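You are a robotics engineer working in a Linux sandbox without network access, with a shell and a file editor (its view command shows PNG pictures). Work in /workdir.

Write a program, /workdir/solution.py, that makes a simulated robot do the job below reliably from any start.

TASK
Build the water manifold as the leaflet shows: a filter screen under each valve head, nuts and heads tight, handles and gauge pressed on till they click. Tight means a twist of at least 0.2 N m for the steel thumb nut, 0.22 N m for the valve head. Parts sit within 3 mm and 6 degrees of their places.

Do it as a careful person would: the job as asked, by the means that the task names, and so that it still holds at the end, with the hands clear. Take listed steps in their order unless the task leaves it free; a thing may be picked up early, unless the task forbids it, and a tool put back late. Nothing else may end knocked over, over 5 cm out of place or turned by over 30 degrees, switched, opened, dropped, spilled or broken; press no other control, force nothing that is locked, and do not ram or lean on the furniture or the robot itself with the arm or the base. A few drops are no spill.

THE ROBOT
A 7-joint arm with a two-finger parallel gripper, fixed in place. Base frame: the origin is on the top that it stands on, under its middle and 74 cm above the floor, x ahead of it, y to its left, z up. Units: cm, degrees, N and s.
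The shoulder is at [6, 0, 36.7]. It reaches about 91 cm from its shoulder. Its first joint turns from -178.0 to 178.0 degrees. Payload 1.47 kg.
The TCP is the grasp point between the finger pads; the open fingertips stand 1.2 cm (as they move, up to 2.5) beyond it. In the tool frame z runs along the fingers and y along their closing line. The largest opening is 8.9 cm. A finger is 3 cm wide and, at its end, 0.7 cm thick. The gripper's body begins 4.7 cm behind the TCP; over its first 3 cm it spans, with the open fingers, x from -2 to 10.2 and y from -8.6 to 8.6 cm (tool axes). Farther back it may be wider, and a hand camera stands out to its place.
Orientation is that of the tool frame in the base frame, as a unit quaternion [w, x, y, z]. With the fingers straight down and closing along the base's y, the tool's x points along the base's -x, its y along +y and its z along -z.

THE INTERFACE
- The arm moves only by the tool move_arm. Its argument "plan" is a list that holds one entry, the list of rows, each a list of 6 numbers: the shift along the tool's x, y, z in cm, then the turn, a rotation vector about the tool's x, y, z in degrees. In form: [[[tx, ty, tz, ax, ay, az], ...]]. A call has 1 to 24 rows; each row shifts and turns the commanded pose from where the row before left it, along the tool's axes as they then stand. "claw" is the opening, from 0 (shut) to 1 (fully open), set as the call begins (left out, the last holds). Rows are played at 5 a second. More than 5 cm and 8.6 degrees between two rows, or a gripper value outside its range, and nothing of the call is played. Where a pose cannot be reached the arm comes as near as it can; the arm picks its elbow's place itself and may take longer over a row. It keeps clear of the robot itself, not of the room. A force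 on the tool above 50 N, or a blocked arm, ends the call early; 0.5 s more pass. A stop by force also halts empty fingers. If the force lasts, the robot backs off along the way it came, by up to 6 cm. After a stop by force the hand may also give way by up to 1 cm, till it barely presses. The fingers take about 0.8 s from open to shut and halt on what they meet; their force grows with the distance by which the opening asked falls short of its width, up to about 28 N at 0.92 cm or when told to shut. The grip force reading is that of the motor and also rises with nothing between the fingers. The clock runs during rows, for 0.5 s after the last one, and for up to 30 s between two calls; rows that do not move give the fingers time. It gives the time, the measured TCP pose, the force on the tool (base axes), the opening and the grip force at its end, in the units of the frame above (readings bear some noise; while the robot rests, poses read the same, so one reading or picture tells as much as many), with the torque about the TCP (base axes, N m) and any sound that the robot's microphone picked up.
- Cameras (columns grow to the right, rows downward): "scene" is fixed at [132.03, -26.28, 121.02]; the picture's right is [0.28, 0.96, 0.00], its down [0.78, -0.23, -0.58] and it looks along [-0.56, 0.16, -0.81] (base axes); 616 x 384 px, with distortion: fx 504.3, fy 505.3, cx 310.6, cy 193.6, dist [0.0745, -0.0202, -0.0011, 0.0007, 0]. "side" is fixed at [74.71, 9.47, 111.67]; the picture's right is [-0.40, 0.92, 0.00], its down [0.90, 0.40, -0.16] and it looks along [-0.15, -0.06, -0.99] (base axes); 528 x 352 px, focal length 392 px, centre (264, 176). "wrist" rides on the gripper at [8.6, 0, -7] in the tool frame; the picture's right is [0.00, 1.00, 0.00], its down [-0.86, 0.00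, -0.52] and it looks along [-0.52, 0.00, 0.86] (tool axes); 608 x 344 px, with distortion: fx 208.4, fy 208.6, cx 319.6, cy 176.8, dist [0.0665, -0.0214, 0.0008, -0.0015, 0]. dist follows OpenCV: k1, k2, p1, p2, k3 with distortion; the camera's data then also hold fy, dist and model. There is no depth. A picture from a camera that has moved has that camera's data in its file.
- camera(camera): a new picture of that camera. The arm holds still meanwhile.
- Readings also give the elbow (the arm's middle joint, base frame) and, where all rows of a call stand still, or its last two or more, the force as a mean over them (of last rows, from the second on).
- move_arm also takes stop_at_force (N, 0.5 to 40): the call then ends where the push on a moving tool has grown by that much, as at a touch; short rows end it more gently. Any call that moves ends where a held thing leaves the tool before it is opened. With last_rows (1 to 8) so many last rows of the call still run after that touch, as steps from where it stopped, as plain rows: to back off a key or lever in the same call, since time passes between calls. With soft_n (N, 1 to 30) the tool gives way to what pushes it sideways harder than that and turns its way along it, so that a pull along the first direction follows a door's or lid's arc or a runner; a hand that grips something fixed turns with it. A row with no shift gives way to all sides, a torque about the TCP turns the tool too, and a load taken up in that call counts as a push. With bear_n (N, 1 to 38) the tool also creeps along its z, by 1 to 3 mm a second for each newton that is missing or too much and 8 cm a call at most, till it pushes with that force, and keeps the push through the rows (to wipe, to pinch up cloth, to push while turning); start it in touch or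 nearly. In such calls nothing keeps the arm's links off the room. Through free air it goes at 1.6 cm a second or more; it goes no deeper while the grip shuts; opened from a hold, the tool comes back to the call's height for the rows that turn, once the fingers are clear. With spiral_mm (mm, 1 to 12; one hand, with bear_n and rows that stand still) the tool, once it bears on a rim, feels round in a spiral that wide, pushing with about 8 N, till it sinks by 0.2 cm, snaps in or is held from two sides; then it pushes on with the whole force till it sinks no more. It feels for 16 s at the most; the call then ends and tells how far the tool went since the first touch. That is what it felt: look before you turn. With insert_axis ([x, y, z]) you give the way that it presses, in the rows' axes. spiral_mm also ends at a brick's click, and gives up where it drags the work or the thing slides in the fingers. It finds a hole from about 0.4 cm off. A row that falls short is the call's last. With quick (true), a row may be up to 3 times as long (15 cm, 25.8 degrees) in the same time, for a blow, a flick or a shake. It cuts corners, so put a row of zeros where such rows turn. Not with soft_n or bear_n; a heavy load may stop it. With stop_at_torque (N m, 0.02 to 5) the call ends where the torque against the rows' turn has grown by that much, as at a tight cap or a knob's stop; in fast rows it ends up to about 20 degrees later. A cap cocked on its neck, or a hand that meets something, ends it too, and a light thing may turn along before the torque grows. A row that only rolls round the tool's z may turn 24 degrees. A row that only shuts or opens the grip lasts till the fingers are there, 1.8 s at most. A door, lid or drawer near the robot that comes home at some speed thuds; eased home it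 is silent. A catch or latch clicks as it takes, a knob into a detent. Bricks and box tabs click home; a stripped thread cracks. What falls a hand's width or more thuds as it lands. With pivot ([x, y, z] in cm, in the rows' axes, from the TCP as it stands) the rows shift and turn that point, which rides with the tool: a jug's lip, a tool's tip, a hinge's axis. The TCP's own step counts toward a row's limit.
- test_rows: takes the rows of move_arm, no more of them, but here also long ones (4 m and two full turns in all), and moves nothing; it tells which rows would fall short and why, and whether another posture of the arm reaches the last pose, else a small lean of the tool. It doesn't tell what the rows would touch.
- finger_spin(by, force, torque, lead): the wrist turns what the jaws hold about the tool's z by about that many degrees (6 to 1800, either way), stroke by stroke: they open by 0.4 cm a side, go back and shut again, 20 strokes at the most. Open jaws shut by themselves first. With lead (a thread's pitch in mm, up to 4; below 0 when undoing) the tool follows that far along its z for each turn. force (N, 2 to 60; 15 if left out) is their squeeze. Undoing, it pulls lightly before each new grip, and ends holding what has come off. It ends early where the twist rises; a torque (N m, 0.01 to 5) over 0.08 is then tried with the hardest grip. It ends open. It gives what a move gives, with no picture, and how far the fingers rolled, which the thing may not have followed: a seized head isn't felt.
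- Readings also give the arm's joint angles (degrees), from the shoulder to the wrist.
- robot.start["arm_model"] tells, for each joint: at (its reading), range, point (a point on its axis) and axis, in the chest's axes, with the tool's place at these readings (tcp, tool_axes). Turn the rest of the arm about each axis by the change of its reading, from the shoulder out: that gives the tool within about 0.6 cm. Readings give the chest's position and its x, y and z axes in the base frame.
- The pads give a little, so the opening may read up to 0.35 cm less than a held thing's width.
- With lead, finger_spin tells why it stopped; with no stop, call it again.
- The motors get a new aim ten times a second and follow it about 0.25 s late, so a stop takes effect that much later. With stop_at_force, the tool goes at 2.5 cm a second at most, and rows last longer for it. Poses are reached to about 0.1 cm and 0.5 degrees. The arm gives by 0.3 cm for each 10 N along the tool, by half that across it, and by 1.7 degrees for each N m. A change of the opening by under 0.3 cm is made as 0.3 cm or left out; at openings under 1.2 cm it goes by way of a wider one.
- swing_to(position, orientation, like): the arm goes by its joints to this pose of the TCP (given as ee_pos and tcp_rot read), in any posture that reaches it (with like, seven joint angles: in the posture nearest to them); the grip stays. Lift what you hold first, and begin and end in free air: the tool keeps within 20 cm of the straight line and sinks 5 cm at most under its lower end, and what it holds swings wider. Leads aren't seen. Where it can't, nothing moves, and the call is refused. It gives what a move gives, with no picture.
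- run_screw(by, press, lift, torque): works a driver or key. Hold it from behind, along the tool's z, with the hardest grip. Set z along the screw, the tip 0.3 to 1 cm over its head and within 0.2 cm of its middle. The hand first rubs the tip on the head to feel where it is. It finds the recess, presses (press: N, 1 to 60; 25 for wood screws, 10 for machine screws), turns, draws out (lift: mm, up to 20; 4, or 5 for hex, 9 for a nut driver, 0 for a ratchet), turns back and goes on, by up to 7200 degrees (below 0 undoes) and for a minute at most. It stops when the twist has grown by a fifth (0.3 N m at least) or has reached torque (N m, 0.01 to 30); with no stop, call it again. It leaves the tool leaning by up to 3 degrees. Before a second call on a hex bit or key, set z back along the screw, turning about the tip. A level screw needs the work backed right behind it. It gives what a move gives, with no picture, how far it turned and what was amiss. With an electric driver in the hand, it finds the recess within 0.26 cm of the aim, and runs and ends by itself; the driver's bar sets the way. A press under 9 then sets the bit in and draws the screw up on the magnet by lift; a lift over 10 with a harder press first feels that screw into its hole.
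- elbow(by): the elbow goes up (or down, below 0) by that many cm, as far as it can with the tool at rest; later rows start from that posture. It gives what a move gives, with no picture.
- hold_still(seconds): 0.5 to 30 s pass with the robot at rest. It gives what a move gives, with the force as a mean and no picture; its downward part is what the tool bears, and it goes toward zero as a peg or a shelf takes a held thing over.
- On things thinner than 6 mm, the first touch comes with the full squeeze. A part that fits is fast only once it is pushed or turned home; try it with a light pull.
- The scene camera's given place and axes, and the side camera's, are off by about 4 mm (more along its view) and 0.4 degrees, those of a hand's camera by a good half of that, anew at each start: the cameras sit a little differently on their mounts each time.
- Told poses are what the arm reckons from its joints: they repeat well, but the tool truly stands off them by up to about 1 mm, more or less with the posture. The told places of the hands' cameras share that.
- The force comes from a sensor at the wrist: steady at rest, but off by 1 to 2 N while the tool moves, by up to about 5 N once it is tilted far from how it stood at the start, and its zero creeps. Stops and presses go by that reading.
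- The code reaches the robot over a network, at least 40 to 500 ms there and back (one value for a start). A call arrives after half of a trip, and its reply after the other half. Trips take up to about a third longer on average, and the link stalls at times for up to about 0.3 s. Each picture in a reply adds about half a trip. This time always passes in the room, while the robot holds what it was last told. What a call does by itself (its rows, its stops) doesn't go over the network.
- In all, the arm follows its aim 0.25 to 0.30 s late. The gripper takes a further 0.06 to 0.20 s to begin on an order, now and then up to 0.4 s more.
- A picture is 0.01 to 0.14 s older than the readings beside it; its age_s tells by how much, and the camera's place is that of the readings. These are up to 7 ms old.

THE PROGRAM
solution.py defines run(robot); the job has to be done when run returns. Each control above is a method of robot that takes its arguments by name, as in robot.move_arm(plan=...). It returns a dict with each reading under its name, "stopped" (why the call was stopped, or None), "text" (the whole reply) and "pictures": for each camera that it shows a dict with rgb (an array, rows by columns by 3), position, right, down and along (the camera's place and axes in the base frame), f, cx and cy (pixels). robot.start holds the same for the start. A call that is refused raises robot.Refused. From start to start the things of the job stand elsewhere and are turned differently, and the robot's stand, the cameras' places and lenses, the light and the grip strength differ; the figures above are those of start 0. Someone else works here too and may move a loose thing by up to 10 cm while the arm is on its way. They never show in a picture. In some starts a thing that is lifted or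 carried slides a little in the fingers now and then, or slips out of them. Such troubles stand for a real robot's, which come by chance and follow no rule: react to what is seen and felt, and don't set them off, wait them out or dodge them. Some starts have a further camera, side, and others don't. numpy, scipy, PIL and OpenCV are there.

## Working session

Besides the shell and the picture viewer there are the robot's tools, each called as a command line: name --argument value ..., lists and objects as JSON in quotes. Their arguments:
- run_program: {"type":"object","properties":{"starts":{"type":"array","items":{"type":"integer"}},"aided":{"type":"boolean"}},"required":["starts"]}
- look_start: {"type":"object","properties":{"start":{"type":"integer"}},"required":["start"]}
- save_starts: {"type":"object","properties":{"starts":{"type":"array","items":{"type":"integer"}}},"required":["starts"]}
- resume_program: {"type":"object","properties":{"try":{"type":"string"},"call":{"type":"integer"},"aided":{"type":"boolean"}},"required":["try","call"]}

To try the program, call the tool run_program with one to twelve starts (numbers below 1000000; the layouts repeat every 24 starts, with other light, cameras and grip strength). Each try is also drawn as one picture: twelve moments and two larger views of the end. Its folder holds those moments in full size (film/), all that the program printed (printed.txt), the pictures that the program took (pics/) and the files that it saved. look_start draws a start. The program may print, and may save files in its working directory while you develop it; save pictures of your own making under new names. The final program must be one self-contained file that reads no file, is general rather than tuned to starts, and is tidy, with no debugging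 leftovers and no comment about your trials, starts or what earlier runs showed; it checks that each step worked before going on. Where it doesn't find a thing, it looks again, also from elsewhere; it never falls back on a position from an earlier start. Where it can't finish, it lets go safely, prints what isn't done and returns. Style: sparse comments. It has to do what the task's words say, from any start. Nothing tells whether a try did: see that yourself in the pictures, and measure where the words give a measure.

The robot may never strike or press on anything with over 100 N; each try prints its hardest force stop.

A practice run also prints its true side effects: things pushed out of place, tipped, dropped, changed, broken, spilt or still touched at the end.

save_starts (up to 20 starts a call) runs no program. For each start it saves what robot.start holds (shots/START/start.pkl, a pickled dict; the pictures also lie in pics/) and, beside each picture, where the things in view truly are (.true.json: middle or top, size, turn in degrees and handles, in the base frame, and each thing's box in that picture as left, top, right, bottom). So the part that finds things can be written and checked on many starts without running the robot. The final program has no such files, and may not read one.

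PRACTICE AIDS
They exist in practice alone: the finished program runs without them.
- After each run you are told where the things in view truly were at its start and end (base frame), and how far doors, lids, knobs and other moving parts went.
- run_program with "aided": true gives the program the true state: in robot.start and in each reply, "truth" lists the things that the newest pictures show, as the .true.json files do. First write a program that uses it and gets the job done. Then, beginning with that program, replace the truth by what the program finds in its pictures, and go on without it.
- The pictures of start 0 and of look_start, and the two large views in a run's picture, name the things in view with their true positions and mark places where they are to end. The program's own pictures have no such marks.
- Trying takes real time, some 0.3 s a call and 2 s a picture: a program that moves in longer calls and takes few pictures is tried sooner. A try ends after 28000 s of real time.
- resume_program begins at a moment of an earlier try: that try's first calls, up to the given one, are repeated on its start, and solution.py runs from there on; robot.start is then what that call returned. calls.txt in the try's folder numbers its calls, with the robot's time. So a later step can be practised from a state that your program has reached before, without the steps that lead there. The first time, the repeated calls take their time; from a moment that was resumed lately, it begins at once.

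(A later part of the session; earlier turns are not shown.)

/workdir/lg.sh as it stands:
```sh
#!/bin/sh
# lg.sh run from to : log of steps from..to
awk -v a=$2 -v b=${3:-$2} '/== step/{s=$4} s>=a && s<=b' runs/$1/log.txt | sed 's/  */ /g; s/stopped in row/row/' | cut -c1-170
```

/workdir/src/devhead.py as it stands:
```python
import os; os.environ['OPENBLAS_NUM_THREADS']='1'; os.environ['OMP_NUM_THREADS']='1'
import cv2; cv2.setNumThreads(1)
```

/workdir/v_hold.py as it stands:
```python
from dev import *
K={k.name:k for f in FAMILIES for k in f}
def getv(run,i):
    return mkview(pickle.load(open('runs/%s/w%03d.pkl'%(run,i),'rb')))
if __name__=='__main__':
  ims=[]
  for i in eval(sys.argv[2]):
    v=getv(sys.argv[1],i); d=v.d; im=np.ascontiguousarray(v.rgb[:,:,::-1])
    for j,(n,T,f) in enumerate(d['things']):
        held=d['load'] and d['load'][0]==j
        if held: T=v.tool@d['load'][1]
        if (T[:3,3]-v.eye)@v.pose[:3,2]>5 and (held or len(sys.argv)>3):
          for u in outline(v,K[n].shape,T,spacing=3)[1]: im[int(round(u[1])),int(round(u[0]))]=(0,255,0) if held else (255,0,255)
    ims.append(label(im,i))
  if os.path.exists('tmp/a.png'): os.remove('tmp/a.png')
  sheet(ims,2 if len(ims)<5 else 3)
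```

run_program --starts '[1,4,5,7,8,9,11,14,15,21,22,23]' --aided true

```text
start 1: the program ran to its end; ended at 284 s after 118 calls; force stops 0; side effects: none; picture: runs/018_start1/film.png
truly, at the start (base frame, cm): manifold bracket middle [47.8, 4.1, 4.5], turned 138.0 degrees; hot water bar middle [62.9, -22.9, 3.4], turned 138.0 degrees; cold water bar middle [68.2, -16.9, 3.4], turned 138.0 degrees; clamp bar middle [80.1, -17.3, 1.9], turned -109.0 degrees; clamp bar middle [88.4, -14.1, 1.9], turned -153.0 degrees; filter screen middle [48.2, 27.2, 2.5], turned -123.0 degrees; filter screen middle [33.8, 26.9, 2.5], turned -61.0 degrees; filter screen middle [35.5, 0.1, 2.5], turned -39.0 degrees; filter screen middle [26.9, 33.0, 2.5], turned 47.0 degrees; steel thumb nut middle [63.8, 5.5, 2.1], turned 31.0 degrees; steel thumb nut middle [45.0, -12.8, 2.1], turned 159.0 degrees; valve head middle [39.4, 31.4, 2.8], turned 36.0 degrees; valve head middle [17.4, 9.5, 1.7], turned -42.0 degrees; valve head middle [33.7, 35.8, 2.8], turned -50.0 degrees; valve head middle [23.2, 46.0, 1.4], turned -170.0 degrees; red valve handle middle [26.5, 12.1, 2.1], turned 110.0 degrees
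truly, at the end (base frame, cm): manifold bracket middle [47.8, 4.1, 4.5], turned 138.0 degrees; hot water bar middle [65.8, -20.9, 3.4], turned 139.0 degrees; cold water bar middle [68.2, -16.9, 3.4], turned 138.0 degrees; clamp bar middle [80.1, -17.3, 1.9], turned -109.0 degrees; clamp bar middle [88.4, -14.1, 1.9], turned -153.0 degrees; filter screen middle [48.2, 27.2, 2.5], turned -123.0 degrees; filter screen middle [33.8, 26.9, 2.5], turned -61.0 degrees; filter screen middle [35.5, 0.1, 2.5], turned -39.0 degrees; filter screen middle [26.9, 33.0, 2.5], turned 47.0 degrees; steel thumb nut middle [63.8, 5.6, 2.1], turned 31.0 degrees; steel thumb nut middle [45.0, -12.8, 2.1], turned 159.0 degrees; valve head middle [39.4, 31.4, 2.8], turned 36.0 degrees; valve head middle [17.4, 9.5, 1.7], turned -42.0 degrees; valve head middle [33.7, 35.8, 2.8], turned -50.0 degrees; valve head middle [23.2, 46.0, 1.4], turned -170.0 degrees; red valve handle middle [26.5, 12.1, 2.1], turned 110.0 degrees
the hot bar isn't where it was; trying again
the fingers don't get round the hot bar; trying again
the fingers don't get round the hot bar; trying again
the fingers don't get round the hot bar; trying again
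the fingers don't get round the hot bar; trying again
the fingers don't get round the hot bar; trying again
the fingers don't get round the hot bar; trying again
the fingers don't get round the hot bar; trying again
the fingers don't get round the hot bar; trying again
the fingers don't get round the hot bar; trying again
Stopped: the hot bar can't be fitted. Not done: hot bar, cold bar, clamp bar, clamp bar, thumb nut, thumb nut, filter screen, filter screen, filter screen, filter screen, valve head, valve head, valve head, valve head, red handle, red handle, blue handle, blue handle, gauge.

start 4: the program ran to its end; ended at 863 s after 254 calls; force stops 0; side effects: none; picture: runs/018_start4/film.png
truly, at the start (base frame, cm): manifold bracket middle [45.2, 3.2, 4.5], turned 138.0 degrees; hot water bar middle [60.3, -23.7, 3.4], turned 138.0 degrees; cold water bar middle [67.6, -20.3, 3.4], turned 135.0 degrees; clamp bar middle [74.2, -15.4, 1.9], turned -132.0 degrees; clamp bar middle [81.6, -13.7, 1.9], turned -164.0 degrees; filter screen middle [27.7, 26.2, 2.5], turned 135.0 degrees; filter screen middle [31.7, 13.8, 2.5], turned -121.0 degrees; filter screen middle [36.8, 20.4, 2.5], turned -151.0 degrees; filter screen middle [16.9, 24.4, 2.5], turned -55.0 degrees; steel thumb nut middle [65.3, 11.4, 1.2], turned -52.0 degrees; steel thumb nut middle [65.4, -0.8, 2.1], turned -43.0 degrees; valve head middle [29.3, 41.0, 2.8], turned 113.0 degrees; valve head middle [27.2, 2.1, 2.8], turned -73.0 degrees; valve head middle [37.7, -6.7, 2.8], turned 122.0 degrees; valve head middle [17.4, 33.2, 2.8], turned 21.0 degrees; red valve handle middle [23.3, 6.4, 2.1], turned 154.0 degrees
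truly, at the end (base frame, cm): manifold bracket middle [45.1, 3.2, 4.5], turned 138.0 degrees; hot water bar middle [42.3, 0.0, 4.6], turned 138.0 degrees; cold water bar middle [48.1, 6.5, 4.6], turned 138.0 degrees; clamp bar middle [37.1, 9.8, 6.1], turned -42.0 degrees; clamp bar middle [52.5, -4.1, 6.1], turned 138.0 degrees; filter screen middle [43.6, 9.8, 6.7], turned 114.0 degrees; filter screen middle [37.9, 3.3, 6.7], turned 164.0 degrees; filter screen middle [46.1, -4.1, 6.7], turned 135.0 degrees; filter screen middle [51.8, 2.5, 6.7], turned -61.0 degrees; steel thumb nut middle [52.5, -4.0, 7.7], turned 35.0 degrees; steel thumb nut middle [37.1, 9.7, 7.7], turned 19.0 degrees; valve head middle [29.3, 41.0, 2.8], turned 113.0 degrees; valve head middle [27.2, 2.1, 2.8], turned -73.0 degrees; valve head middle [37.7, -6.7, 2.8], turned 122.0 degrees; valve head middle [17.4, 33.2, 2.8], turned 21.0 degrees; red valve handle middle [23.3, 6.4, 2.1], turned 154.0 degrees
the arm didn't get to its place; trying again
the valve head can't be looked at; trying again
the valve head can't be looked at; trying again
the valve head can't be looked at; trying again
the valve head can't be looked at; trying again
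the valve head can't be looked at; trying again
the valve head can't be looked at; trying again
the valve head can't be looked at; trying again
the valve head can't be looked at; trying again
the valve head can't be looked at; trying again
Stopped: the valve head can't be fitted. Not done: valve head, valve head, valve head, valve head, red handle, red handle, blue handle, blue handle, gauge.

start 5: the program ran to its end; ended at 320 s after 134 calls; force stops 0; side effects: none; picture: runs/018_start5/film.png
truly, at the start (base frame, cm): manifold bracket middle [47.1, -21.4, 4.5], turned 86.0 degrees; hot water bar middle [35.2, -49.9, 3.4], turned 86.0 degrees; cold water bar middle [43.2, -50.4, 3.4], turned 86.0 degrees; clamp bar middle [50.3, -55.7, 1.9], turned 176.0 degrees; clamp bar middle [58.9, -63.5, 1.9], turned -27.0 degrees; filter screen middle [61.0, -24.8, 2.5], turned -48.0 degrees; filter screen middle [50.7, 10.0, 2.5], turned 82.0 degrees; filter screen middle [53.7, -4.9, 2.5], turned 86.0 degrees; filter screen middle [54.7, 12.0, 2.5], turned -159.0 degrees; steel thumb nut middle [62.5, -50.7, 2.1], turned 114.0 degrees; steel thumb nut middle [65.6, -36.8, 1.2], turned 88.0 degrees; valve head middle [58.4, -5.1, 2.8], turned -21.0 degrees; valve head middle [65.1, -8.1, 2.8], turned -76.0 degrees; valve head middle [69.8, 6.9, 1.6], turned 147.0 degrees; valve head middle [53.8, 18.0, 2.8], turned 52.0 degrees; red valve handle middle [37.4, -2.5, 2.1], turned -108.0 degrees
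truly, at the end (base frame, cm): manifold bracket middle [47.1, -21.4, 4.5], turned 86.0 degrees; hot water bar middle [42.7, -21.1, 4.7], turned 86.0 degrees; cold water bar middle [51.5, -21.8, 4.7], turned 86.0 degrees; clamp bar middle [47.3, -11.1, 6.1], turned -94.0 degrees; clamp bar middle [58.9, -63.5, 1.9], turned -27.0 degrees; filter screen middle [61.0, -24.8, 2.5], turned -48.0 degrees; filter screen middle [50.7, 10.0, 2.5], turned 82.0 degrees; filter screen middle [53.7, -4.9, 2.5], turned 86.0 degrees; filter screen middle [54.7, 12.0, 2.5], turned -159.0 degrees; steel thumb nut middle [62.5, -50.7, 2.1], turned 114.0 degrees; steel thumb nut middle [65.6, -36.8, 1.2], turned 88.0 degrees; valve head middle [58.4, -5.1, 2.8], turned -21.0 degrees; valve head middle [65.1, -8.1, 2.8], turned -76.0 degrees; valve head middle [69.8, 6.9, 1.6], turned 147.0 degrees; valve head middle [53.8, 18.0, 2.8], turned 52.0 degrees; red valve handle middle [37.4, -2.5, 2.1], turned -108.0 degrees
the clamp bar can't be gripped where it lies; trying again
the clamp bar can't be gripped where it lies; trying again
the clamp bar can't be gripped where it lies; trying again
the clamp bar can't be gripped where it lies; trying again
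the clamp bar can't be gripped where it lies; trying again
the clamp bar can't be gripped where it lies; trying again
the clamp bar can't be gripped where it lies; trying again
the clamp bar can't be gripped where it lies; trying again
the clamp bar can't be gripped where it lies; trying again
the clamp bar can't be gripped where it lies; trying again
Stopped: the clamp bar can't be fitted. Not done: clamp bar, thumb nut, thumb nut, filter screen, filter screen, filter screen, filter screen, valve head, valve head, valve head, valve head, red handle, red handle, blue handle, blue handle, gauge.

start 7: the program ran to its end; ended at 2087 s after 664 calls; force stops 0; side effects: none; picture: runs/018_start7/film.png
truly, at the start (base frame, cm): manifold bracket middle [52.7, -11.3, 4.5], turned 131.0 degrees; hot water bar middle [64.2, -39.9, 3.4], turned 131.0 degrees; cold water bar middle [70.3, -34.7, 3.4], turned 131.0 degrees; clamp bar middle [79.1, -33.5, 1.9], turned -139.0 degrees; clamp bar middle [83.2, -27.2, 1.9], turned -140.0 degrees; filter screen middle [38.4, -1.6, 2.5], turned 40.0 degrees; filter screen middle [69.4, 0.8, 0.7], turned 127.0 degrees; filter screen middle [55.0, 6.4, 2.5], turned -64.0 degrees; filter screen middle [33.0, 24.9, 2.5], turned -50.0 degrees; steel thumb nut middle [74.8, -10.3, 2.1], turned -14.0 degrees; steel thumb nut middle [64.6, -4.5, 2.1], turned 66.0 degrees; valve head middle [45.1, 22.7, 2.8], turned -136.0 degrees; valve head middle [38.6, -13.1, 2.8], turned -51.0 degrees; valve head middle [46.3, 9.2, 2.8], turned 108.0 degrees; valve head middle [36.2, 22.0, 2.8], turned -167.0 degrees; red valve handle middle [33.8, -3.1, 2.1], turned 131.0 degrees
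truly, at the end (base frame, cm): manifold bracket middle [52.7, -11.3, 4.5], turned 131.0 degrees; hot water bar middle [49.5, -14.2, 4.6], turned 131.0 degrees; cold water bar middle [56.2, -8.4, 4.6], turned 131.0 degrees; clamp bar middle [59.0, -19.4, 6.1], turned 131.0 degrees; clamp bar middle [45.7, -3.8, 6.1], turned 130.0 degrees; filter screen middle [59.4, -12.8, 6.7], turned 87.0 degrees; filter screen middle [45.4, -10.4, 6.7], turned 8.0 degrees; filter screen middle [52.2, -4.5, 6.7], turned -77.0 degrees; steel thumb nut middle [59.1, -19.4, 7.7], turned -17.0 degrees; steel thumb nut middle [45.6, -3.8, 7.7], turned 49.0 degrees; valve head middle [45.4, -10.4, 8.2], turned 28.0 degrees; valve head middle [59.4, -12.9, 8.2], turned 88.0 degrees; valve head middle [52.7, -18.7, 8.2], turned 29.0 degrees; valve head middle [52.2, -4.6, 8.2], turned 86.0 degrees; red valve handle middle [45.5, -10.4, 10.5], turned 85.0 degrees; red valve handle middle [52.7, -18.7, 10.5], turned -81.0 degrees
the arm didn't get to its place; trying again
the valve head slipped out of the fingers; trying again
the valve head can't be looked at; trying again
the valve head can't be looked at; trying again
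something lies where the part was to be put down; trying again
something lies where the part was to be put down; trying again

start 8: the program ran to its end; ended at 1751 s after 576 calls; force stops 0; side effects: none; picture: runs/018_start8/film.png
truly, at the start (base frame, cm): manifold bracket middle [50.0, 2.6, 4.5], turned 133.0 degrees; hot water bar middle [62.9, -25.4, 3.4], turned 133.0 degrees; cold water bar middle [70.9, -20.5, 3.4], turned -55.0 degrees; clamp bar middle [77.4, -18.3, 1.9], turned -137.0 degrees; clamp bar middle [81.0, -17.6, 1.9], turned 44.0 degrees; filter screen middle [36.3, -0.3, 2.5], turned 121.0 degrees; filter screen middle [41.5, 33.2, 2.5], turned -82.0 degrees; filter screen middle [45.1, 28.5, 2.5], turned -73.0 degrees; filter screen middle [28.7, 33.3, 2.5], turned -157.0 degrees; steel thumb nut middle [72.2, 0.1, 2.1], turned 176.0 degrees; steel thumb nut middle [71.0, 11.8, 0.9], turned 108.0 degrees; valve head middle [33.7, 30.0, 2.8], turned 95.0 degrees; valve head middle [27.5, 25.2, 2.8], turned 46.0 degrees; valve head middle [39.8, 21.7, 2.8], turned -55.0 degrees; valve head middle [26.1, 39.8, 1.4], turned -26.0 degrees; red valve handle middle [31.1, 14.8, 2.1], turned -1.0 degrees
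truly, at the end (base frame, cm): manifold bracket middle [50.0, 2.6, 4.5], turned 133.0 degrees; hot water bar middle [46.8, -0.5, 4.6], turned 133.0 degrees; cold water bar middle [53.3, 5.6, 4.6], turned 133.0 degrees; clamp bar middle [42.6, 9.7, 6.1], turned -46.0 degrees; clamp bar middle [56.7, -5.3, 6.1], turned -46.0 degrees; filter screen middle [56.7, 1.2, 6.7], turned 146.0 degrees; steel thumb nut middle [42.5, 9.7, 7.7], turned 73.0 degrees; steel thumb nut middle [56.7, -5.3, 7.7], turned 78.0 degrees; valve head middle [49.1, 9.2, 8.2], turned 113.0 degrees; valve head middle [50.2, -4.9, 8.2], turned -44.0 degrees; valve head middle [42.6, 3.1, 8.2], turned -90.0 degrees; valve head middle [56.7, 1.2, 8.2], turned -25.0 degrees; red valve handle middle [42.6, 3.1, 10.5], turned 15.0 degrees; red valve handle middle [50.2, -4.9, 10.5], turned 118.0 degrees; blue valve handle middle [49.1, 9.2, 10.5], turned -61.0 degrees; blue valve handle middle [56.7, 1.2, 10.5], turned -72.0 degrees
the arm didn't get to its place; trying again

start 9: the program ran to its end; ended at 1740 s after 562 calls; force stops 0; side effects: none; picture: runs/018_start9/film.png
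truly, at the start (base frame, cm): manifold bracket middle [33.1, -32.4, 4.5], turned 83.0 degrees; hot water bar middle [19.2, -70.5, 3.1], turned 90.0 degrees; cold water bar middle [27.7, -61.1, 3.4], turned 83.0 degrees; clamp bar middle [32.7, -56.6, 1.9], turned -9.0 degrees; clamp bar middle [36.9, -74.5, 1.9], turned -116.0 degrees; filter screen middle [48.0, -40.3, 2.5], turned 41.0 degrees; filter screen middle [48.5, -32.0, 2.5], turned -57.0 degrees; filter screen middle [52.1, -2.5, 2.5], turned -10.0 degrees; filter screen middle [37.8, 13.3, 1.3], turned 108.0 degrees; steel thumb nut middle [44.1, -40.3, 2.1], turned -9.0 degrees; steel thumb nut middle [45.3, -64.1, 2.1], turned -67.0 degrees; valve head middle [51.1, -15.6, 2.8], turned -8.0 degrees; valve head middle [51.5, -9.0, 2.8], turned 177.0 degrees; valve head middle [42.2, -2.0, 2.8], turned 59.0 degrees; valve head middle [35.4, 3.5, 2.8], turned 33.0 degrees; red valve handle middle [32.7, -7.6, 2.1], turned 63.0 degrees
truly, at the end (base frame, cm): manifold bracket middle [33.0, -32.4, 4.5], turned 83.0 degrees; hot water bar middle [28.8, -31.9, 4.6], turned 83.0 degrees; cold water bar middle [37.4, -33.0, 4.6], turned 83.0 degrees; clamp bar middle [33.8, -22.2, 6.1], turned 83.0 degrees; clamp bar middle [31.3, -42.6, 6.1], turned -97.0 degrees; filter screen middle [37.5, -27.4, 6.7], turned -87.0 degrees; filter screen middle [36.2, -38.3, 6.7], turned -41.0 degrees; steel thumb nut middle [33.8, -22.1, 7.7], turned -44.0 degrees; steel thumb nut middle [31.3, -42.5, 7.7], turned -84.0 degrees; valve head middle [28.9, -26.4, 8.2], turned -34.0 degrees; valve head middle [37.6, -27.4, 8.2], turned 175.0 degrees; valve head middle [36.2, -38.3, 8.2], turned -19.0 degrees; valve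 head middle [27.6, -37.3, 8.2], turned -80.0 degrees; red valve handle middle [27.6, -37.3, 10.5], turned -50.0 degrees; red valve handle middle [28.9, -26.4, 10.5], turned 128.0 degrees; blue valve handle middle [37.6, -27.4, 10.5], turned 73.0 degrees
the valve head slipped out of the fingers; trying again

start 11: the program ran to its end; ended at 1637 s after 541 calls; force stops 0; side effects: none; picture: runs/018_start11/film.png
truly, at the start (base frame, cm): manifold bracket middle [53.4, -12.0, 4.5], turned 133.0 degrees; hot water bar middle [66.3, -40.1, 3.4], turned 133.0 degrees; cold water bar middle [72.1, -34.6, 3.4], turned 133.0 degrees; clamp bar middle [79.3, -32.6, 1.9], turned 47.0 degrees; clamp bar middle [78.2, -23.0, 1.9], turned -138.0 degrees; filter screen middle [39.7, 14.9, 2.5], turned -119.0 degrees; filter screen middle [46.1, 7.4, 2.5], turned -167.0 degrees; filter screen middle [46.4, 25.2, 0.7], turned -46.0 degrees; filter screen middle [29.9, 24.6, 1.3], turned -17.0 degrees; steel thumb nut middle [50.6, -29.3, 2.1], turned -93.0 degrees; steel thumb nut middle [61.7, -1.2, 2.1], turned -65.0 degrees; valve head middle [35.9, 6.9, 2.8], turned -70.0 degrees; valve head middle [55.7, 10.5, 2.8], turned 120.0 degrees; valve head middle [32.5, 11.5, 3.7], turned 133.0 degrees; valve head middle [23.2, 10.0, 2.8], turned -52.0 degrees; red valve handle middle [34.2, -4.8, 2.1], turned 133.0 degrees
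truly, at the end (base frame, cm): manifold bracket middle [53.5, -12.1, 4.5], turned 134.0 degrees; hot water bar middle [50.3, -15.1, 4.6], turned 134.0 degrees; cold water bar middle [56.7, -9.0, 4.6], turned 134.0 degrees; clamp bar middle [60.2, -19.8, 6.1], turned -46.0 degrees; clamp bar middle [46.0, -4.9, 6.1], turned 134.0 degrees; filter screen middle [53.7, -19.4, 6.7], turned -139.0 degrees; filter screen middle [52.5, -5.4, 6.7], turned -13.0 degrees; filter screen middle [60.2, -13.4, 6.7], turned -79.0 degrees; steel thumb nut middle [46.0, -5.0, 7.7], turned 115.0 degrees; steel thumb nut middle [60.2, -19.8, 7.7], turned -154.0 degrees; valve head middle [53.7, -19.4, 8.2], turned -158.0 degrees; valve head middle [46.1, -11.5, 8.2], turned 38.0 degrees; valve head middle [52.5, -5.4, 8.2], turned 84.0 degrees; valve head middle [60.2, -13.3, 8.2], turned -149.0 degrees; red valve handle middle [46.1, -11.5, 10.5], turned 105.0 degrees; red valve handle middle [53.7, -19.4, 10.5], turned -47.0 degrees
the hot bar isn't where it was; trying again

start 14: the program ran to its end; ended at 1714 s after 581 calls; force stops 0; side effects: none; picture: runs/018_start14/film.png
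truly, at the start (base frame, cm): manifold bracket middle [34.7, -30.0, 4.5], turned 92.0 degrees; hot water bar middle [25.7, -59.5, 3.4], turned 92.0 degrees; cold water bar middle [33.7, -59.3, 3.4], turned 92.0 degrees; clamp bar middle [41.2, -63.9, 1.9], turned -178.0 degrees; clamp bar middle [49.1, -69.7, 1.9], turned 175.0 degrees; filter screen middle [53.1, 5.1, 1.3], turned 105.0 degrees; filter screen middle [20.5, -23.6, 2.5], turned 40.0 degrees; filter screen middle [19.6, -0.9, 2.5], turned 90.0 degrees; filter screen middle [45.3, 16.1, 1.3], turned -97.0 degrees; steel thumb nut middle [54.7, -56.7, 1.2], turned -86.0 degrees; steel thumb nut middle [54.4, -35.2, 1.2], turned 102.0 degrees; valve head middle [48.5, -14.7, 2.8], turned -178.0 degrees; valve head middle [36.3, 0.2, 2.8], turned -163.0 degrees; valve head middle [49.4, -29.8, 2.8], turned 63.0 degrees; valve head middle [29.8, 9.2, 2.8], turned -150.0 degrees; red valve handle middle [25.2, -11.8, 2.1], turned 92.0 degrees
truly, at the end (base frame, cm): manifold bracket middle [34.7, -30.1, 4.5], turned 92.0 degrees; hot water bar middle [30.4, -30.2, 4.6], turned 92.0 degrees; cold water bar middle [39.2, -30.0, 4.6], turned 92.0 degrees; clamp bar middle [33.9, -19.8, 6.1], turned -88.0 degrees; clamp bar middle [34.5, -40.4, 6.1], turned 91.0 degrees; steel thumb nut middle [34.5, -40.4, 7.7], turned 47.0 degrees; steel thumb nut middle [33.9, -19.8, 7.7], turned 123.0 degrees; valve head middle [30.0, -35.7, 8.2], turned 165.0 degrees; valve head middle [38.5, -24.5, 8.2], turned -57.0 degrees; valve head middle [29.7, -24.7, 8.2], turned -11.0 degrees; valve head middle [38.8, -35.5, 8.2], turned -85.0 degrees; red valve handle middle [29.7, -24.7, 10.5], turned 62.0 degrees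; red valve handle middle [30.0, -35.7, 10.5], turned 32.0 degrees; blue valve handle middle [38.5, -24.5, 10.5], turned 61.0 degrees; blue valve handle middle [38.8, -35.5, 10.5], turned -42.0 degrees; pressure gauge middle [38.7, -30.0, 7.5], turned -56.0 degrees

start 15: the program ran to its end; ended at 1737 s after 575 calls; force stops 0; side effects: none; picture: runs/018_start15/film.png
truly, at the start (base frame, cm): manifold bracket middle [33.1, -30.6, 4.5], turned 92.0 degrees; hot water bar middle [24.2, -60.1, 3.4], turned 92.0 degrees; cold water bar middle [32.1, -59.8, 3.4], turned 92.0 degrees; clamp bar middle [41.9, -61.1, 1.9], turned -113.0 degrees; clamp bar middle [45.7, -72.6, 1.8], turned 26.0 degrees; filter screen middle [51.0, -44.7, 2.5], turned -55.0 degrees; filter screen middle [20.2, -17.0, 2.5], turned -105.0 degrees; filter screen middle [39.3, 0.8, 2.5], turned -150.0 degrees; filter screen middle [37.0, 4.6, 2.5], turned 52.0 degrees; steel thumb nut middle [50.8, -54.1, 2.1], turned -101.0 degrees; steel thumb nut middle [45.4, -38.5, 2.1], turned 23.0 degrees; valve head middle [45.8, -32.4, 2.8], turned 93.0 degrees; valve head middle [50.8, -15.6, 2.1], turned -86.0 degrees; valve head middle [46.6, -5.6, 2.8], turned -91.0 degrees; valve head middle [42.0, 6.9, 2.8], turned -41.0 degrees; red valve handle middle [26.3, -11.6, 2.1], turned 2.0 degrees
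truly, at the end (base frame, cm): manifold bracket middle [33.0, -30.6, 4.5], turned 92.0 degrees; hot water bar middle [28.7, -30.8, 4.6], turned 92.0 degrees; cold water bar middle [37.4, -30.5, 4.6], turned 92.0 degrees; clamp bar middle [32.1, -20.3, 6.1], turned -88.0 degrees; clamp bar middle [33.0, -40.8, 6.1], turned -88.0 degrees; filter screen middle [36.7, -25.0, 6.7], turned 139.0 degrees; filter screen middle [37.1, -35.9, 6.7], turned 24.0 degrees; steel thumb nut middle [32.9, -40.9, 7.7], turned -134.0 degrees; steel thumb nut middle [32.1, -20.3, 7.7], turned 13.0 degrees; valve head middle [27.9, -25.3, 8.2], turned 50.0 degrees; valve head middle [28.3, -36.3, 8.2], turned -71.0 degrees; valve head middle [36.7, -25.0, 8.2], turned 169.0 degrees; valve head middle [37.1, -36.0, 8.2], turned -70.0 degrees; red valve handle middle [27.9, -25.3, 10.5], turned -14.0 degrees; red valve handle middle [28.3, -36.3, 10.5], turned 62.0 degrees; blue valve handle middle [36.7, -25.0, 10.5], turned -133.0 degrees
the valve head slipped out of the fingers; trying again

start 21: the program ran to its end; ended at 1871 s after 579 calls; force stops 0; side effects: none; picture: runs/018_start21/film.png
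truly, at the start (base frame, cm): manifold bracket middle [52.2, 5.8, 4.5], turned 134.0 degrees; hot water bar middle [65.3, -22.2, 3.4], turned 134.0 degrees; cold water bar middle [71.0, -16.6, 3.4], turned 134.0 degrees; clamp bar middle [77.2, -12.6, 1.9], turned 41.0 degrees; clamp bar middle [86.7, -10.0, 1.9], turned 18.0 degrees; filter screen middle [65.3, 16.4, 2.5], turned 107.0 degrees; filter screen middle [43.8, 45.1, 0.7], turned -45.0 degrees; filter screen middle [54.5, 30.6, 0.7], turned -46.0 degrees; filter screen middle [29.3, 33.9, 2.5], turned -39.0 degrees; steel thumb nut middle [65.4, -31.1, 1.2], turned -46.0 degrees; steel thumb nut middle [71.1, 5.4, 2.1], turned -94.0 degrees; valve head middle [66.3, 9.6, 2.8], turned -49.0 degrees; valve head middle [43.4, 36.8, 2.8], turned 122.0 degrees; valve head middle [38.3, 27.0, 2.8], turned -16.0 degrees; valve head middle [28.4, 44.8, 1.6], turned -72.0 degrees; red valve handle middle [32.9, 12.9, 2.1], turned 134.0 degrees
truly, at the end (base frame, cm): manifold bracket middle [52.2, 5.7, 4.5], turned 134.0 degrees; hot water bar middle [49.1, 2.7, 4.6], turned 134.0 degrees; cold water bar middle [55.5, 8.8, 4.6], turned 134.0 degrees; clamp bar middle [44.7, 12.8, 6.1], turned -46.0 degrees; clamp bar middle [59.1, -2.0, 6.1], turned -47.0 degrees; filter screen middle [58.9, 4.5, 6.7], turned 153.0 degrees; filter screen middle [52.5, -1.6, 6.7], turned -125.0 degrees; filter screen middle [51.3, 12.4, 6.7], turned 3.0 degrees; steel thumb nut middle [59.0, -2.0, 7.7], turned -145.0 degrees; steel thumb nut middle [44.7, 12.8, 7.7], turned -87.0 degrees; valve head middle [44.9, 6.3, 8.2], turned -29.0 degrees; valve head middle [58.9, 4.4, 8.2], turned 91.0 degrees; valve head middle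 [52.5, -1.6, 8.2], turned -30.0 degrees; valve head middle [51.3, 12.4, 8.2], turned -16.0 degrees; red valve handle middle [44.9, 6.3, 10.5], turned 115.0 degrees; red valve handle middle [52.5, -1.6, 10.5], turned -31.0 degrees
the valve head slipped out of the fingers; trying again

start 22: the program ran to its end; ended at 1609 s after 535 calls; force stops 0; side effects: none; picture: runs/018_start22/film.png
truly, at the start (base frame, cm): manifold bracket middle [52.4, 11.8, 4.4], turned 137.0 degrees; hot water bar middle [67.0, -15.4, 3.3], turned 137.0 degrees; cold water bar middle [72.4, -9.5, 3.3], turned 137.0 degrees; clamp bar middle [81.0, -9.8, 1.9], turned -128.0 degrees; clamp bar middle [84.4, -3.6, 1.9], turned -133.0 degrees; filter screen middle [44.9, 37.8, 2.5], turned -156.0 degrees; filter screen middle [35.1, 31.1, 2.5], turned -5.0 degrees; filter screen middle [29.1, 10.5, 0.7], turned 139.0 degrees; filter screen middle [22.0, 44.9, 1.3], turned 99.0 degrees; steel thumb nut middle [48.7, -1.3, 2.1], turned -52.0 degrees; steel thumb nut middle [69.2, 14.1, 2.1], turned -161.0 degrees; valve head middle [38.3, 6.6, 2.8], turned -106.0 degrees; valve head middle [44.0, 31.5, 2.8], turned -118.0 degrees; valve head middle [54.3, 33.6, 2.8], turned -171.0 degrees; valve head middle [27.3, 48.3, 2.0], turned 44.0 degrees; red valve handle middle [32.6, 16.3, 2.1], turned 13.0 degrees
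truly, at the end (base frame, cm): manifold bracket middle [52.2, 11.8, 4.4], turned 137.0 degrees; hot water bar middle [49.3, 8.6, 4.6], turned 137.0 degrees; cold water bar middle [55.4, 15.0, 4.6], turned 137.0 degrees; clamp bar middle [59.5, 4.4, 6.1], turned 137.0 degrees; clamp bar middle [44.4, 18.4, 6.1], turned 137.0 degrees; filter screen middle [51.0, 18.4, 6.7], turned -159.0 degrees; filter screen middle [52.9, 4.4, 6.7], turned -3.0 degrees; filter screen middle [44.9, 11.9, 6.7], turned 120.0 degrees; filter screen middle [59.0, 10.9, 6.7], turned -47.0 degrees; steel thumb nut middle [44.3, 18.4, 7.7], turned -57.0 degrees; steel thumb nut middle [59.5, 4.4, 7.7], turned 177.0 degrees; valve head middle [44.9, 11.9, 8.2], turned 88.0 degrees; valve head middle [52.9, 4.4, 8.2], turned 96.0 degrees; valve head middle [51.0, 18.3, 8.2], turned 116.0 degrees; valve head middle [59.0, 10.9, 8.2], turned 107.0 degrees; red valve handle middle [44.9, 11.9, 10.5], turned 3.0 degrees

start 23: the program ran to its end; ended at 1633 s after 525 calls; force stops 0; side effects: none; picture: runs/018_start23/film.png
truly, at the start (base frame, cm): manifold bracket middle [48.6, -7.4, 4.5], turned 136.0 degrees; hot water bar middle [62.8, -34.8, 3.4], turned 136.0 degrees; cold water bar middle [78.6, -37.9, 3.0], turned -36.0 degrees; clamp bar middle [76.9, -27.0, 1.9], turned -134.0 degrees; clamp bar middle [80.4, -23.4, 1.9], turned -134.0 degrees; filter screen middle [49.9, 15.3, 2.5], turned -126.0 degrees; filter screen middle [46.8, 18.4, 2.5], turned -124.0 degrees; filter screen middle [59.3, 1.4, 2.5], turned 160.0 degrees; filter screen middle [33.6, 29.3, 2.5], turned 6.0 degrees; steel thumb nut middle [70.2, -6.7, 2.1], turned -73.0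 degrees; steel thumb nut middle [78.4, -12.5, 2.1], turned 7.0 degrees; valve head middle [36.0, 6.1, 3.7], turned 136.0 degrees; valve head middle [38.2, 12.4, 2.8], turned 144.0 degrees; valve head middle [40.0, 21.3, 2.8], turned -149.0 degrees; valve head middle [21.1, 13.4, 2.8], turned 41.0 degrees; red valve handle middle [31.1, 0.4, 2.1], turned -150.0 degrees
truly, at the end (base frame, cm): manifold bracket middle [48.6, -7.5, 4.5], turned 136.0 degrees; hot water bar middle [45.6, -10.7, 4.6], turned 136.0 degrees; cold water bar middle [51.7, -4.2, 4.6], turned 136.0 degrees; clamp bar middle [41.0, -0.7, 6.1], turned 136.0 degrees; clamp bar middle [55.7, -15.0, 6.1], turned 136.0 degrees; filter screen middle [55.2, -8.4, 6.7], turned 40.0 degrees; steel thumb nut middle [40.9, -0.7, 7.7], turned -7.0 degrees; steel thumb nut middle [55.7, -15.0, 7.7], turned 23.0 degrees; valve head middle [41.3, -7.3, 8.2], turned 94.0 degrees; valve head middle [49.2, -14.9, 8.2], turned 139.0 degrees; valve head middle [47.3, -0.8, 8.2], turned -153.0 degrees; valve head middle [55.2, -8.5, 8.2], turned -28.0 degrees; red valve handle middle [41.3, -7.3, 10.5], turned -148.0 degrees; red valve handle middle [49.2, -14.9, 10.5], turned -30.0 degrees; blue valve handle middle [47.3, -0.8, 10.5], turned 121.0 degrees; blue valve handle middle [55.2, -8.5, 10.5], turned -103.0 degrees
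```

```bash
cd /workdir; ./lg.sh 018_start1 0 | head -16; ./lg.sh 018_start4 10 | head -12; ./lg.sh 018_start5 3 | head -4; grep -h "step 18" runs/018*/log.txt | sed 's/.*wall/wall/' | tr '\n' ';'; python v_hold.py 018_start1 "[17,18]" 1
```

```text
 12 == step 0 hot bar (0, 4.4) call 29 t 50.2 wall 252 cpu 42 mem 204 things 20
 14 inspect hot bar 2 19.68 0.66 hot bar er bar [0.35 0.32 0.65] tilt 0/0
 14 plan 0.39 final tilt 0.0 open 5.0 at [-29.18 10.08 2.8 ] 0.0
 15 recheck [0.1 0.05 0. ] 0.06 ?
 15 TROUBLE the hot bar isn't where it was t 95.4 B [-29.18 10.2 9.4 ] F [-0.2, -0.3, -0.1] gap 4.99 
 17 inspect hot bar 2 15.22 0.59 hot bar er bar [0.37 0.4 0.7 ] tilt 0/0
 17 plan 2.28 final tilt 0.0 open 4.2 at [-30.06 6.73 2.8 ] 0.0
 18 recheck [ 0.01 -0.05 0. ] 0.58 er bar [0.36 0.45 0.6 ] tilt 0/0
 18 lower 0.53 [-0.08 -0.1 ] t 116.2 B [-30.11 6.89 4.95] F [-0.7, -1.2, 0.5] gap 4.19 row 7: touch
 18 lower 0.69 [0.04 0.05] t 118.0 B [-30.09 6.7 5.11] F [-1.2, -1.8, 1.0] gap 4.19 row 5: touch
 18 TROUBLE the fingers don't get round the hot bar t 118.0 B [-30.09 6.7 5.11] F [-1.2, -1.8, 1.0] gap 4.19 row 5: touch
 20 inspect hot bar 2 19.79 0.64 hot bar er bar [0.37 0.41 0.66] tilt 0/0
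 20 plan 2.28 final tilt 0.0 open 4.2 at [-30.07 6.74 2.8 ] 0.0
 21 recheck [-0.01 -0.01 0. ] 0.58 er bar [0.37 0.42 0.6 ] tilt 0/0
 21 lower 0.62 [-0.09 -0.02] t 136.7 B [-30.02 6.83 5.04] F [-0.5, -0.6, 0.2] gap 4.24 row 6: touch
 21 lower 0.69 [ 0.08 -0.04] t 138.3 B [-30.16 6.73 5.11] F [-0.9, -0.4, 0.5] gap 4.24 row 4: touch
 81 == step 10 valve head (5.5, 4.4) call 239 t 801.9 wall 1243 cpu 89 mem 235 things 20
 82 inspect valve head 1 0.54 0.46 valve head e head [ 0.07 -0.02 0.1 ] tilt 90/90
 82 plan 11.45 0.0 tilt 30.0 open 6.0 at [-1.07 11.86 2.7 ] 90.0
 82 TROUBLE the arm didn't get to its place t 814.4 B [-21.81 15.51 36.34] F [0.7, 0.1, 0.4] gap 8.88 row 5: the arm was blocked (upper arm on something outside)
 82 TROUBLE the valve head can't be looked at t 823.3 B [-21.82 15.51 36.33] F [0.7, 0.3, 0.4] gap 8.88 
 82 TROUBLE the valve head can't be looked at t 827.2 B [-21.83 15.52 36.32] F [0.5, 0.2, 0.4] gap 8.88 
 82 TROUBLE the valve head can't be looked at t 831.8 B [-21.83 15.52 36.32] F [0.6, 0.2, 0.6] gap 8.88 
 82 TROUBLE the valve head can't be looked at t 836.0 B [-21.83 15.52 36.32] F [0.6, 0.1, 0.4] gap 8.88 
 82 TROUBLE the valve head can't be looked at t 840.0 B [-21.83 15.52 36.32] F [0.6, 0.2, 0.5] gap 8.88 
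 82 TROUBLE the valve head can't be looked at t 844.1 B [-21.83 15.52 36.33] F [0.6, 0.2, 0.6] gap 8.88 
 82 TROUBLE the valve head can't be looked at t 848.6 B [-21.83 15.52 36.33] F [0.4, 0.2, 0.5] gap 8.88 
 82 TROUBLE the valve head can't be looked at t 852.9 B [-21.83 15.52 36.33] F [0.6, 0.1, 0.5] gap 8.88 
 30 == step 3 clamp bar (-10.3, 0) call 83 t 206.9 wall 436 cpu 71 mem 204 things 20
 32 inspect clamp bar 2 6.5 0.62 clamp bar mp bar [-0.01 0.02 0.06] tilt 0/0
 32 TROUBLE the clamp bar can't be gripped where it lies t 214.7 B [-37.9 -8.63 12.8 ] F [0.2, -0.3, 0.1] gap 8.88 
 34 inspect clamp bar 2 6.81 0.63 clamp bar mp bar [-0.01 0.04 0.04] tilt 0/0
wall 2378 cpu 99 mem 231 things 20;wall 2428 cpu 117 mem 218 things 20;wall 2433 cpu 113 mem 209 things 20;wall 2597 cpu 129 mem 220 things 20;wall 2356 cpu 102 mem 228 things 20;wall 2439 cpu 110 mem 262 things 20;wall 2799 cpu 143 mem 255 things 20;wall 2446 cpu 110 mem 231 things 20;wall 2448 cpu 120 mem 204 things 20;
```

View /workdir/tmp/a.png

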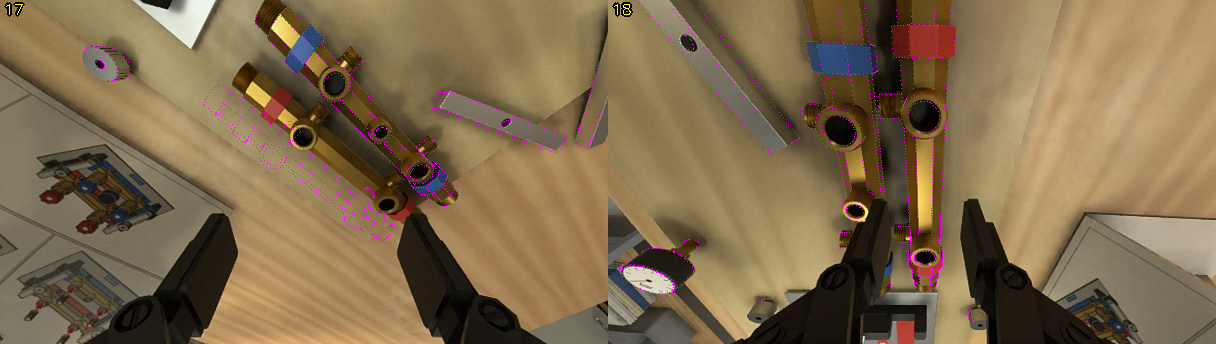

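```bash
cd /workdir && ls && wc -l src/*.py && cat mk.sh
```

```text
__pycache__
col.py
dev.py
dimfit.py
e1.py
e2.py
e3.py
e4.py
e5.py
e6.py
e7.py
ed.py
exlib.py
explib.py
geo.py
lg.sh
m1.py
m2.py
m3.py
m4.py
m5.py
mk.sh
pics
recal.py
runs
shots
show.py
solution.py
src
st_hold.py
start0
sv.py
t2.sh
t_cal.py
t_det.py
t_find.py
t_hold.py
t_mat.py
t_plan.py
tmp
truth.py
up.py
v_all.py
v_det.py
v_heat.py
v_hold.py
    2 src/devhead.py
   42 src/devtools.py
  286 src/p0_base.py
  126 src/p1_parts.py
   99 src/p2_fit.py
  102 src/p3_find.py
  208 src/p45_detect.py
  316 src/p4_arm.py
  244 src/p5_look.py
  192 src/p6_grasp.py
  273 src/p7_job.py
 1890 total
#!/bin/sh
# dev build: mk.sh [extra files]
cd /workdir; cat src/devhead.py src/p*.py src/devtools.py "$@" > solution.py; python -m py_compile solution.py
```

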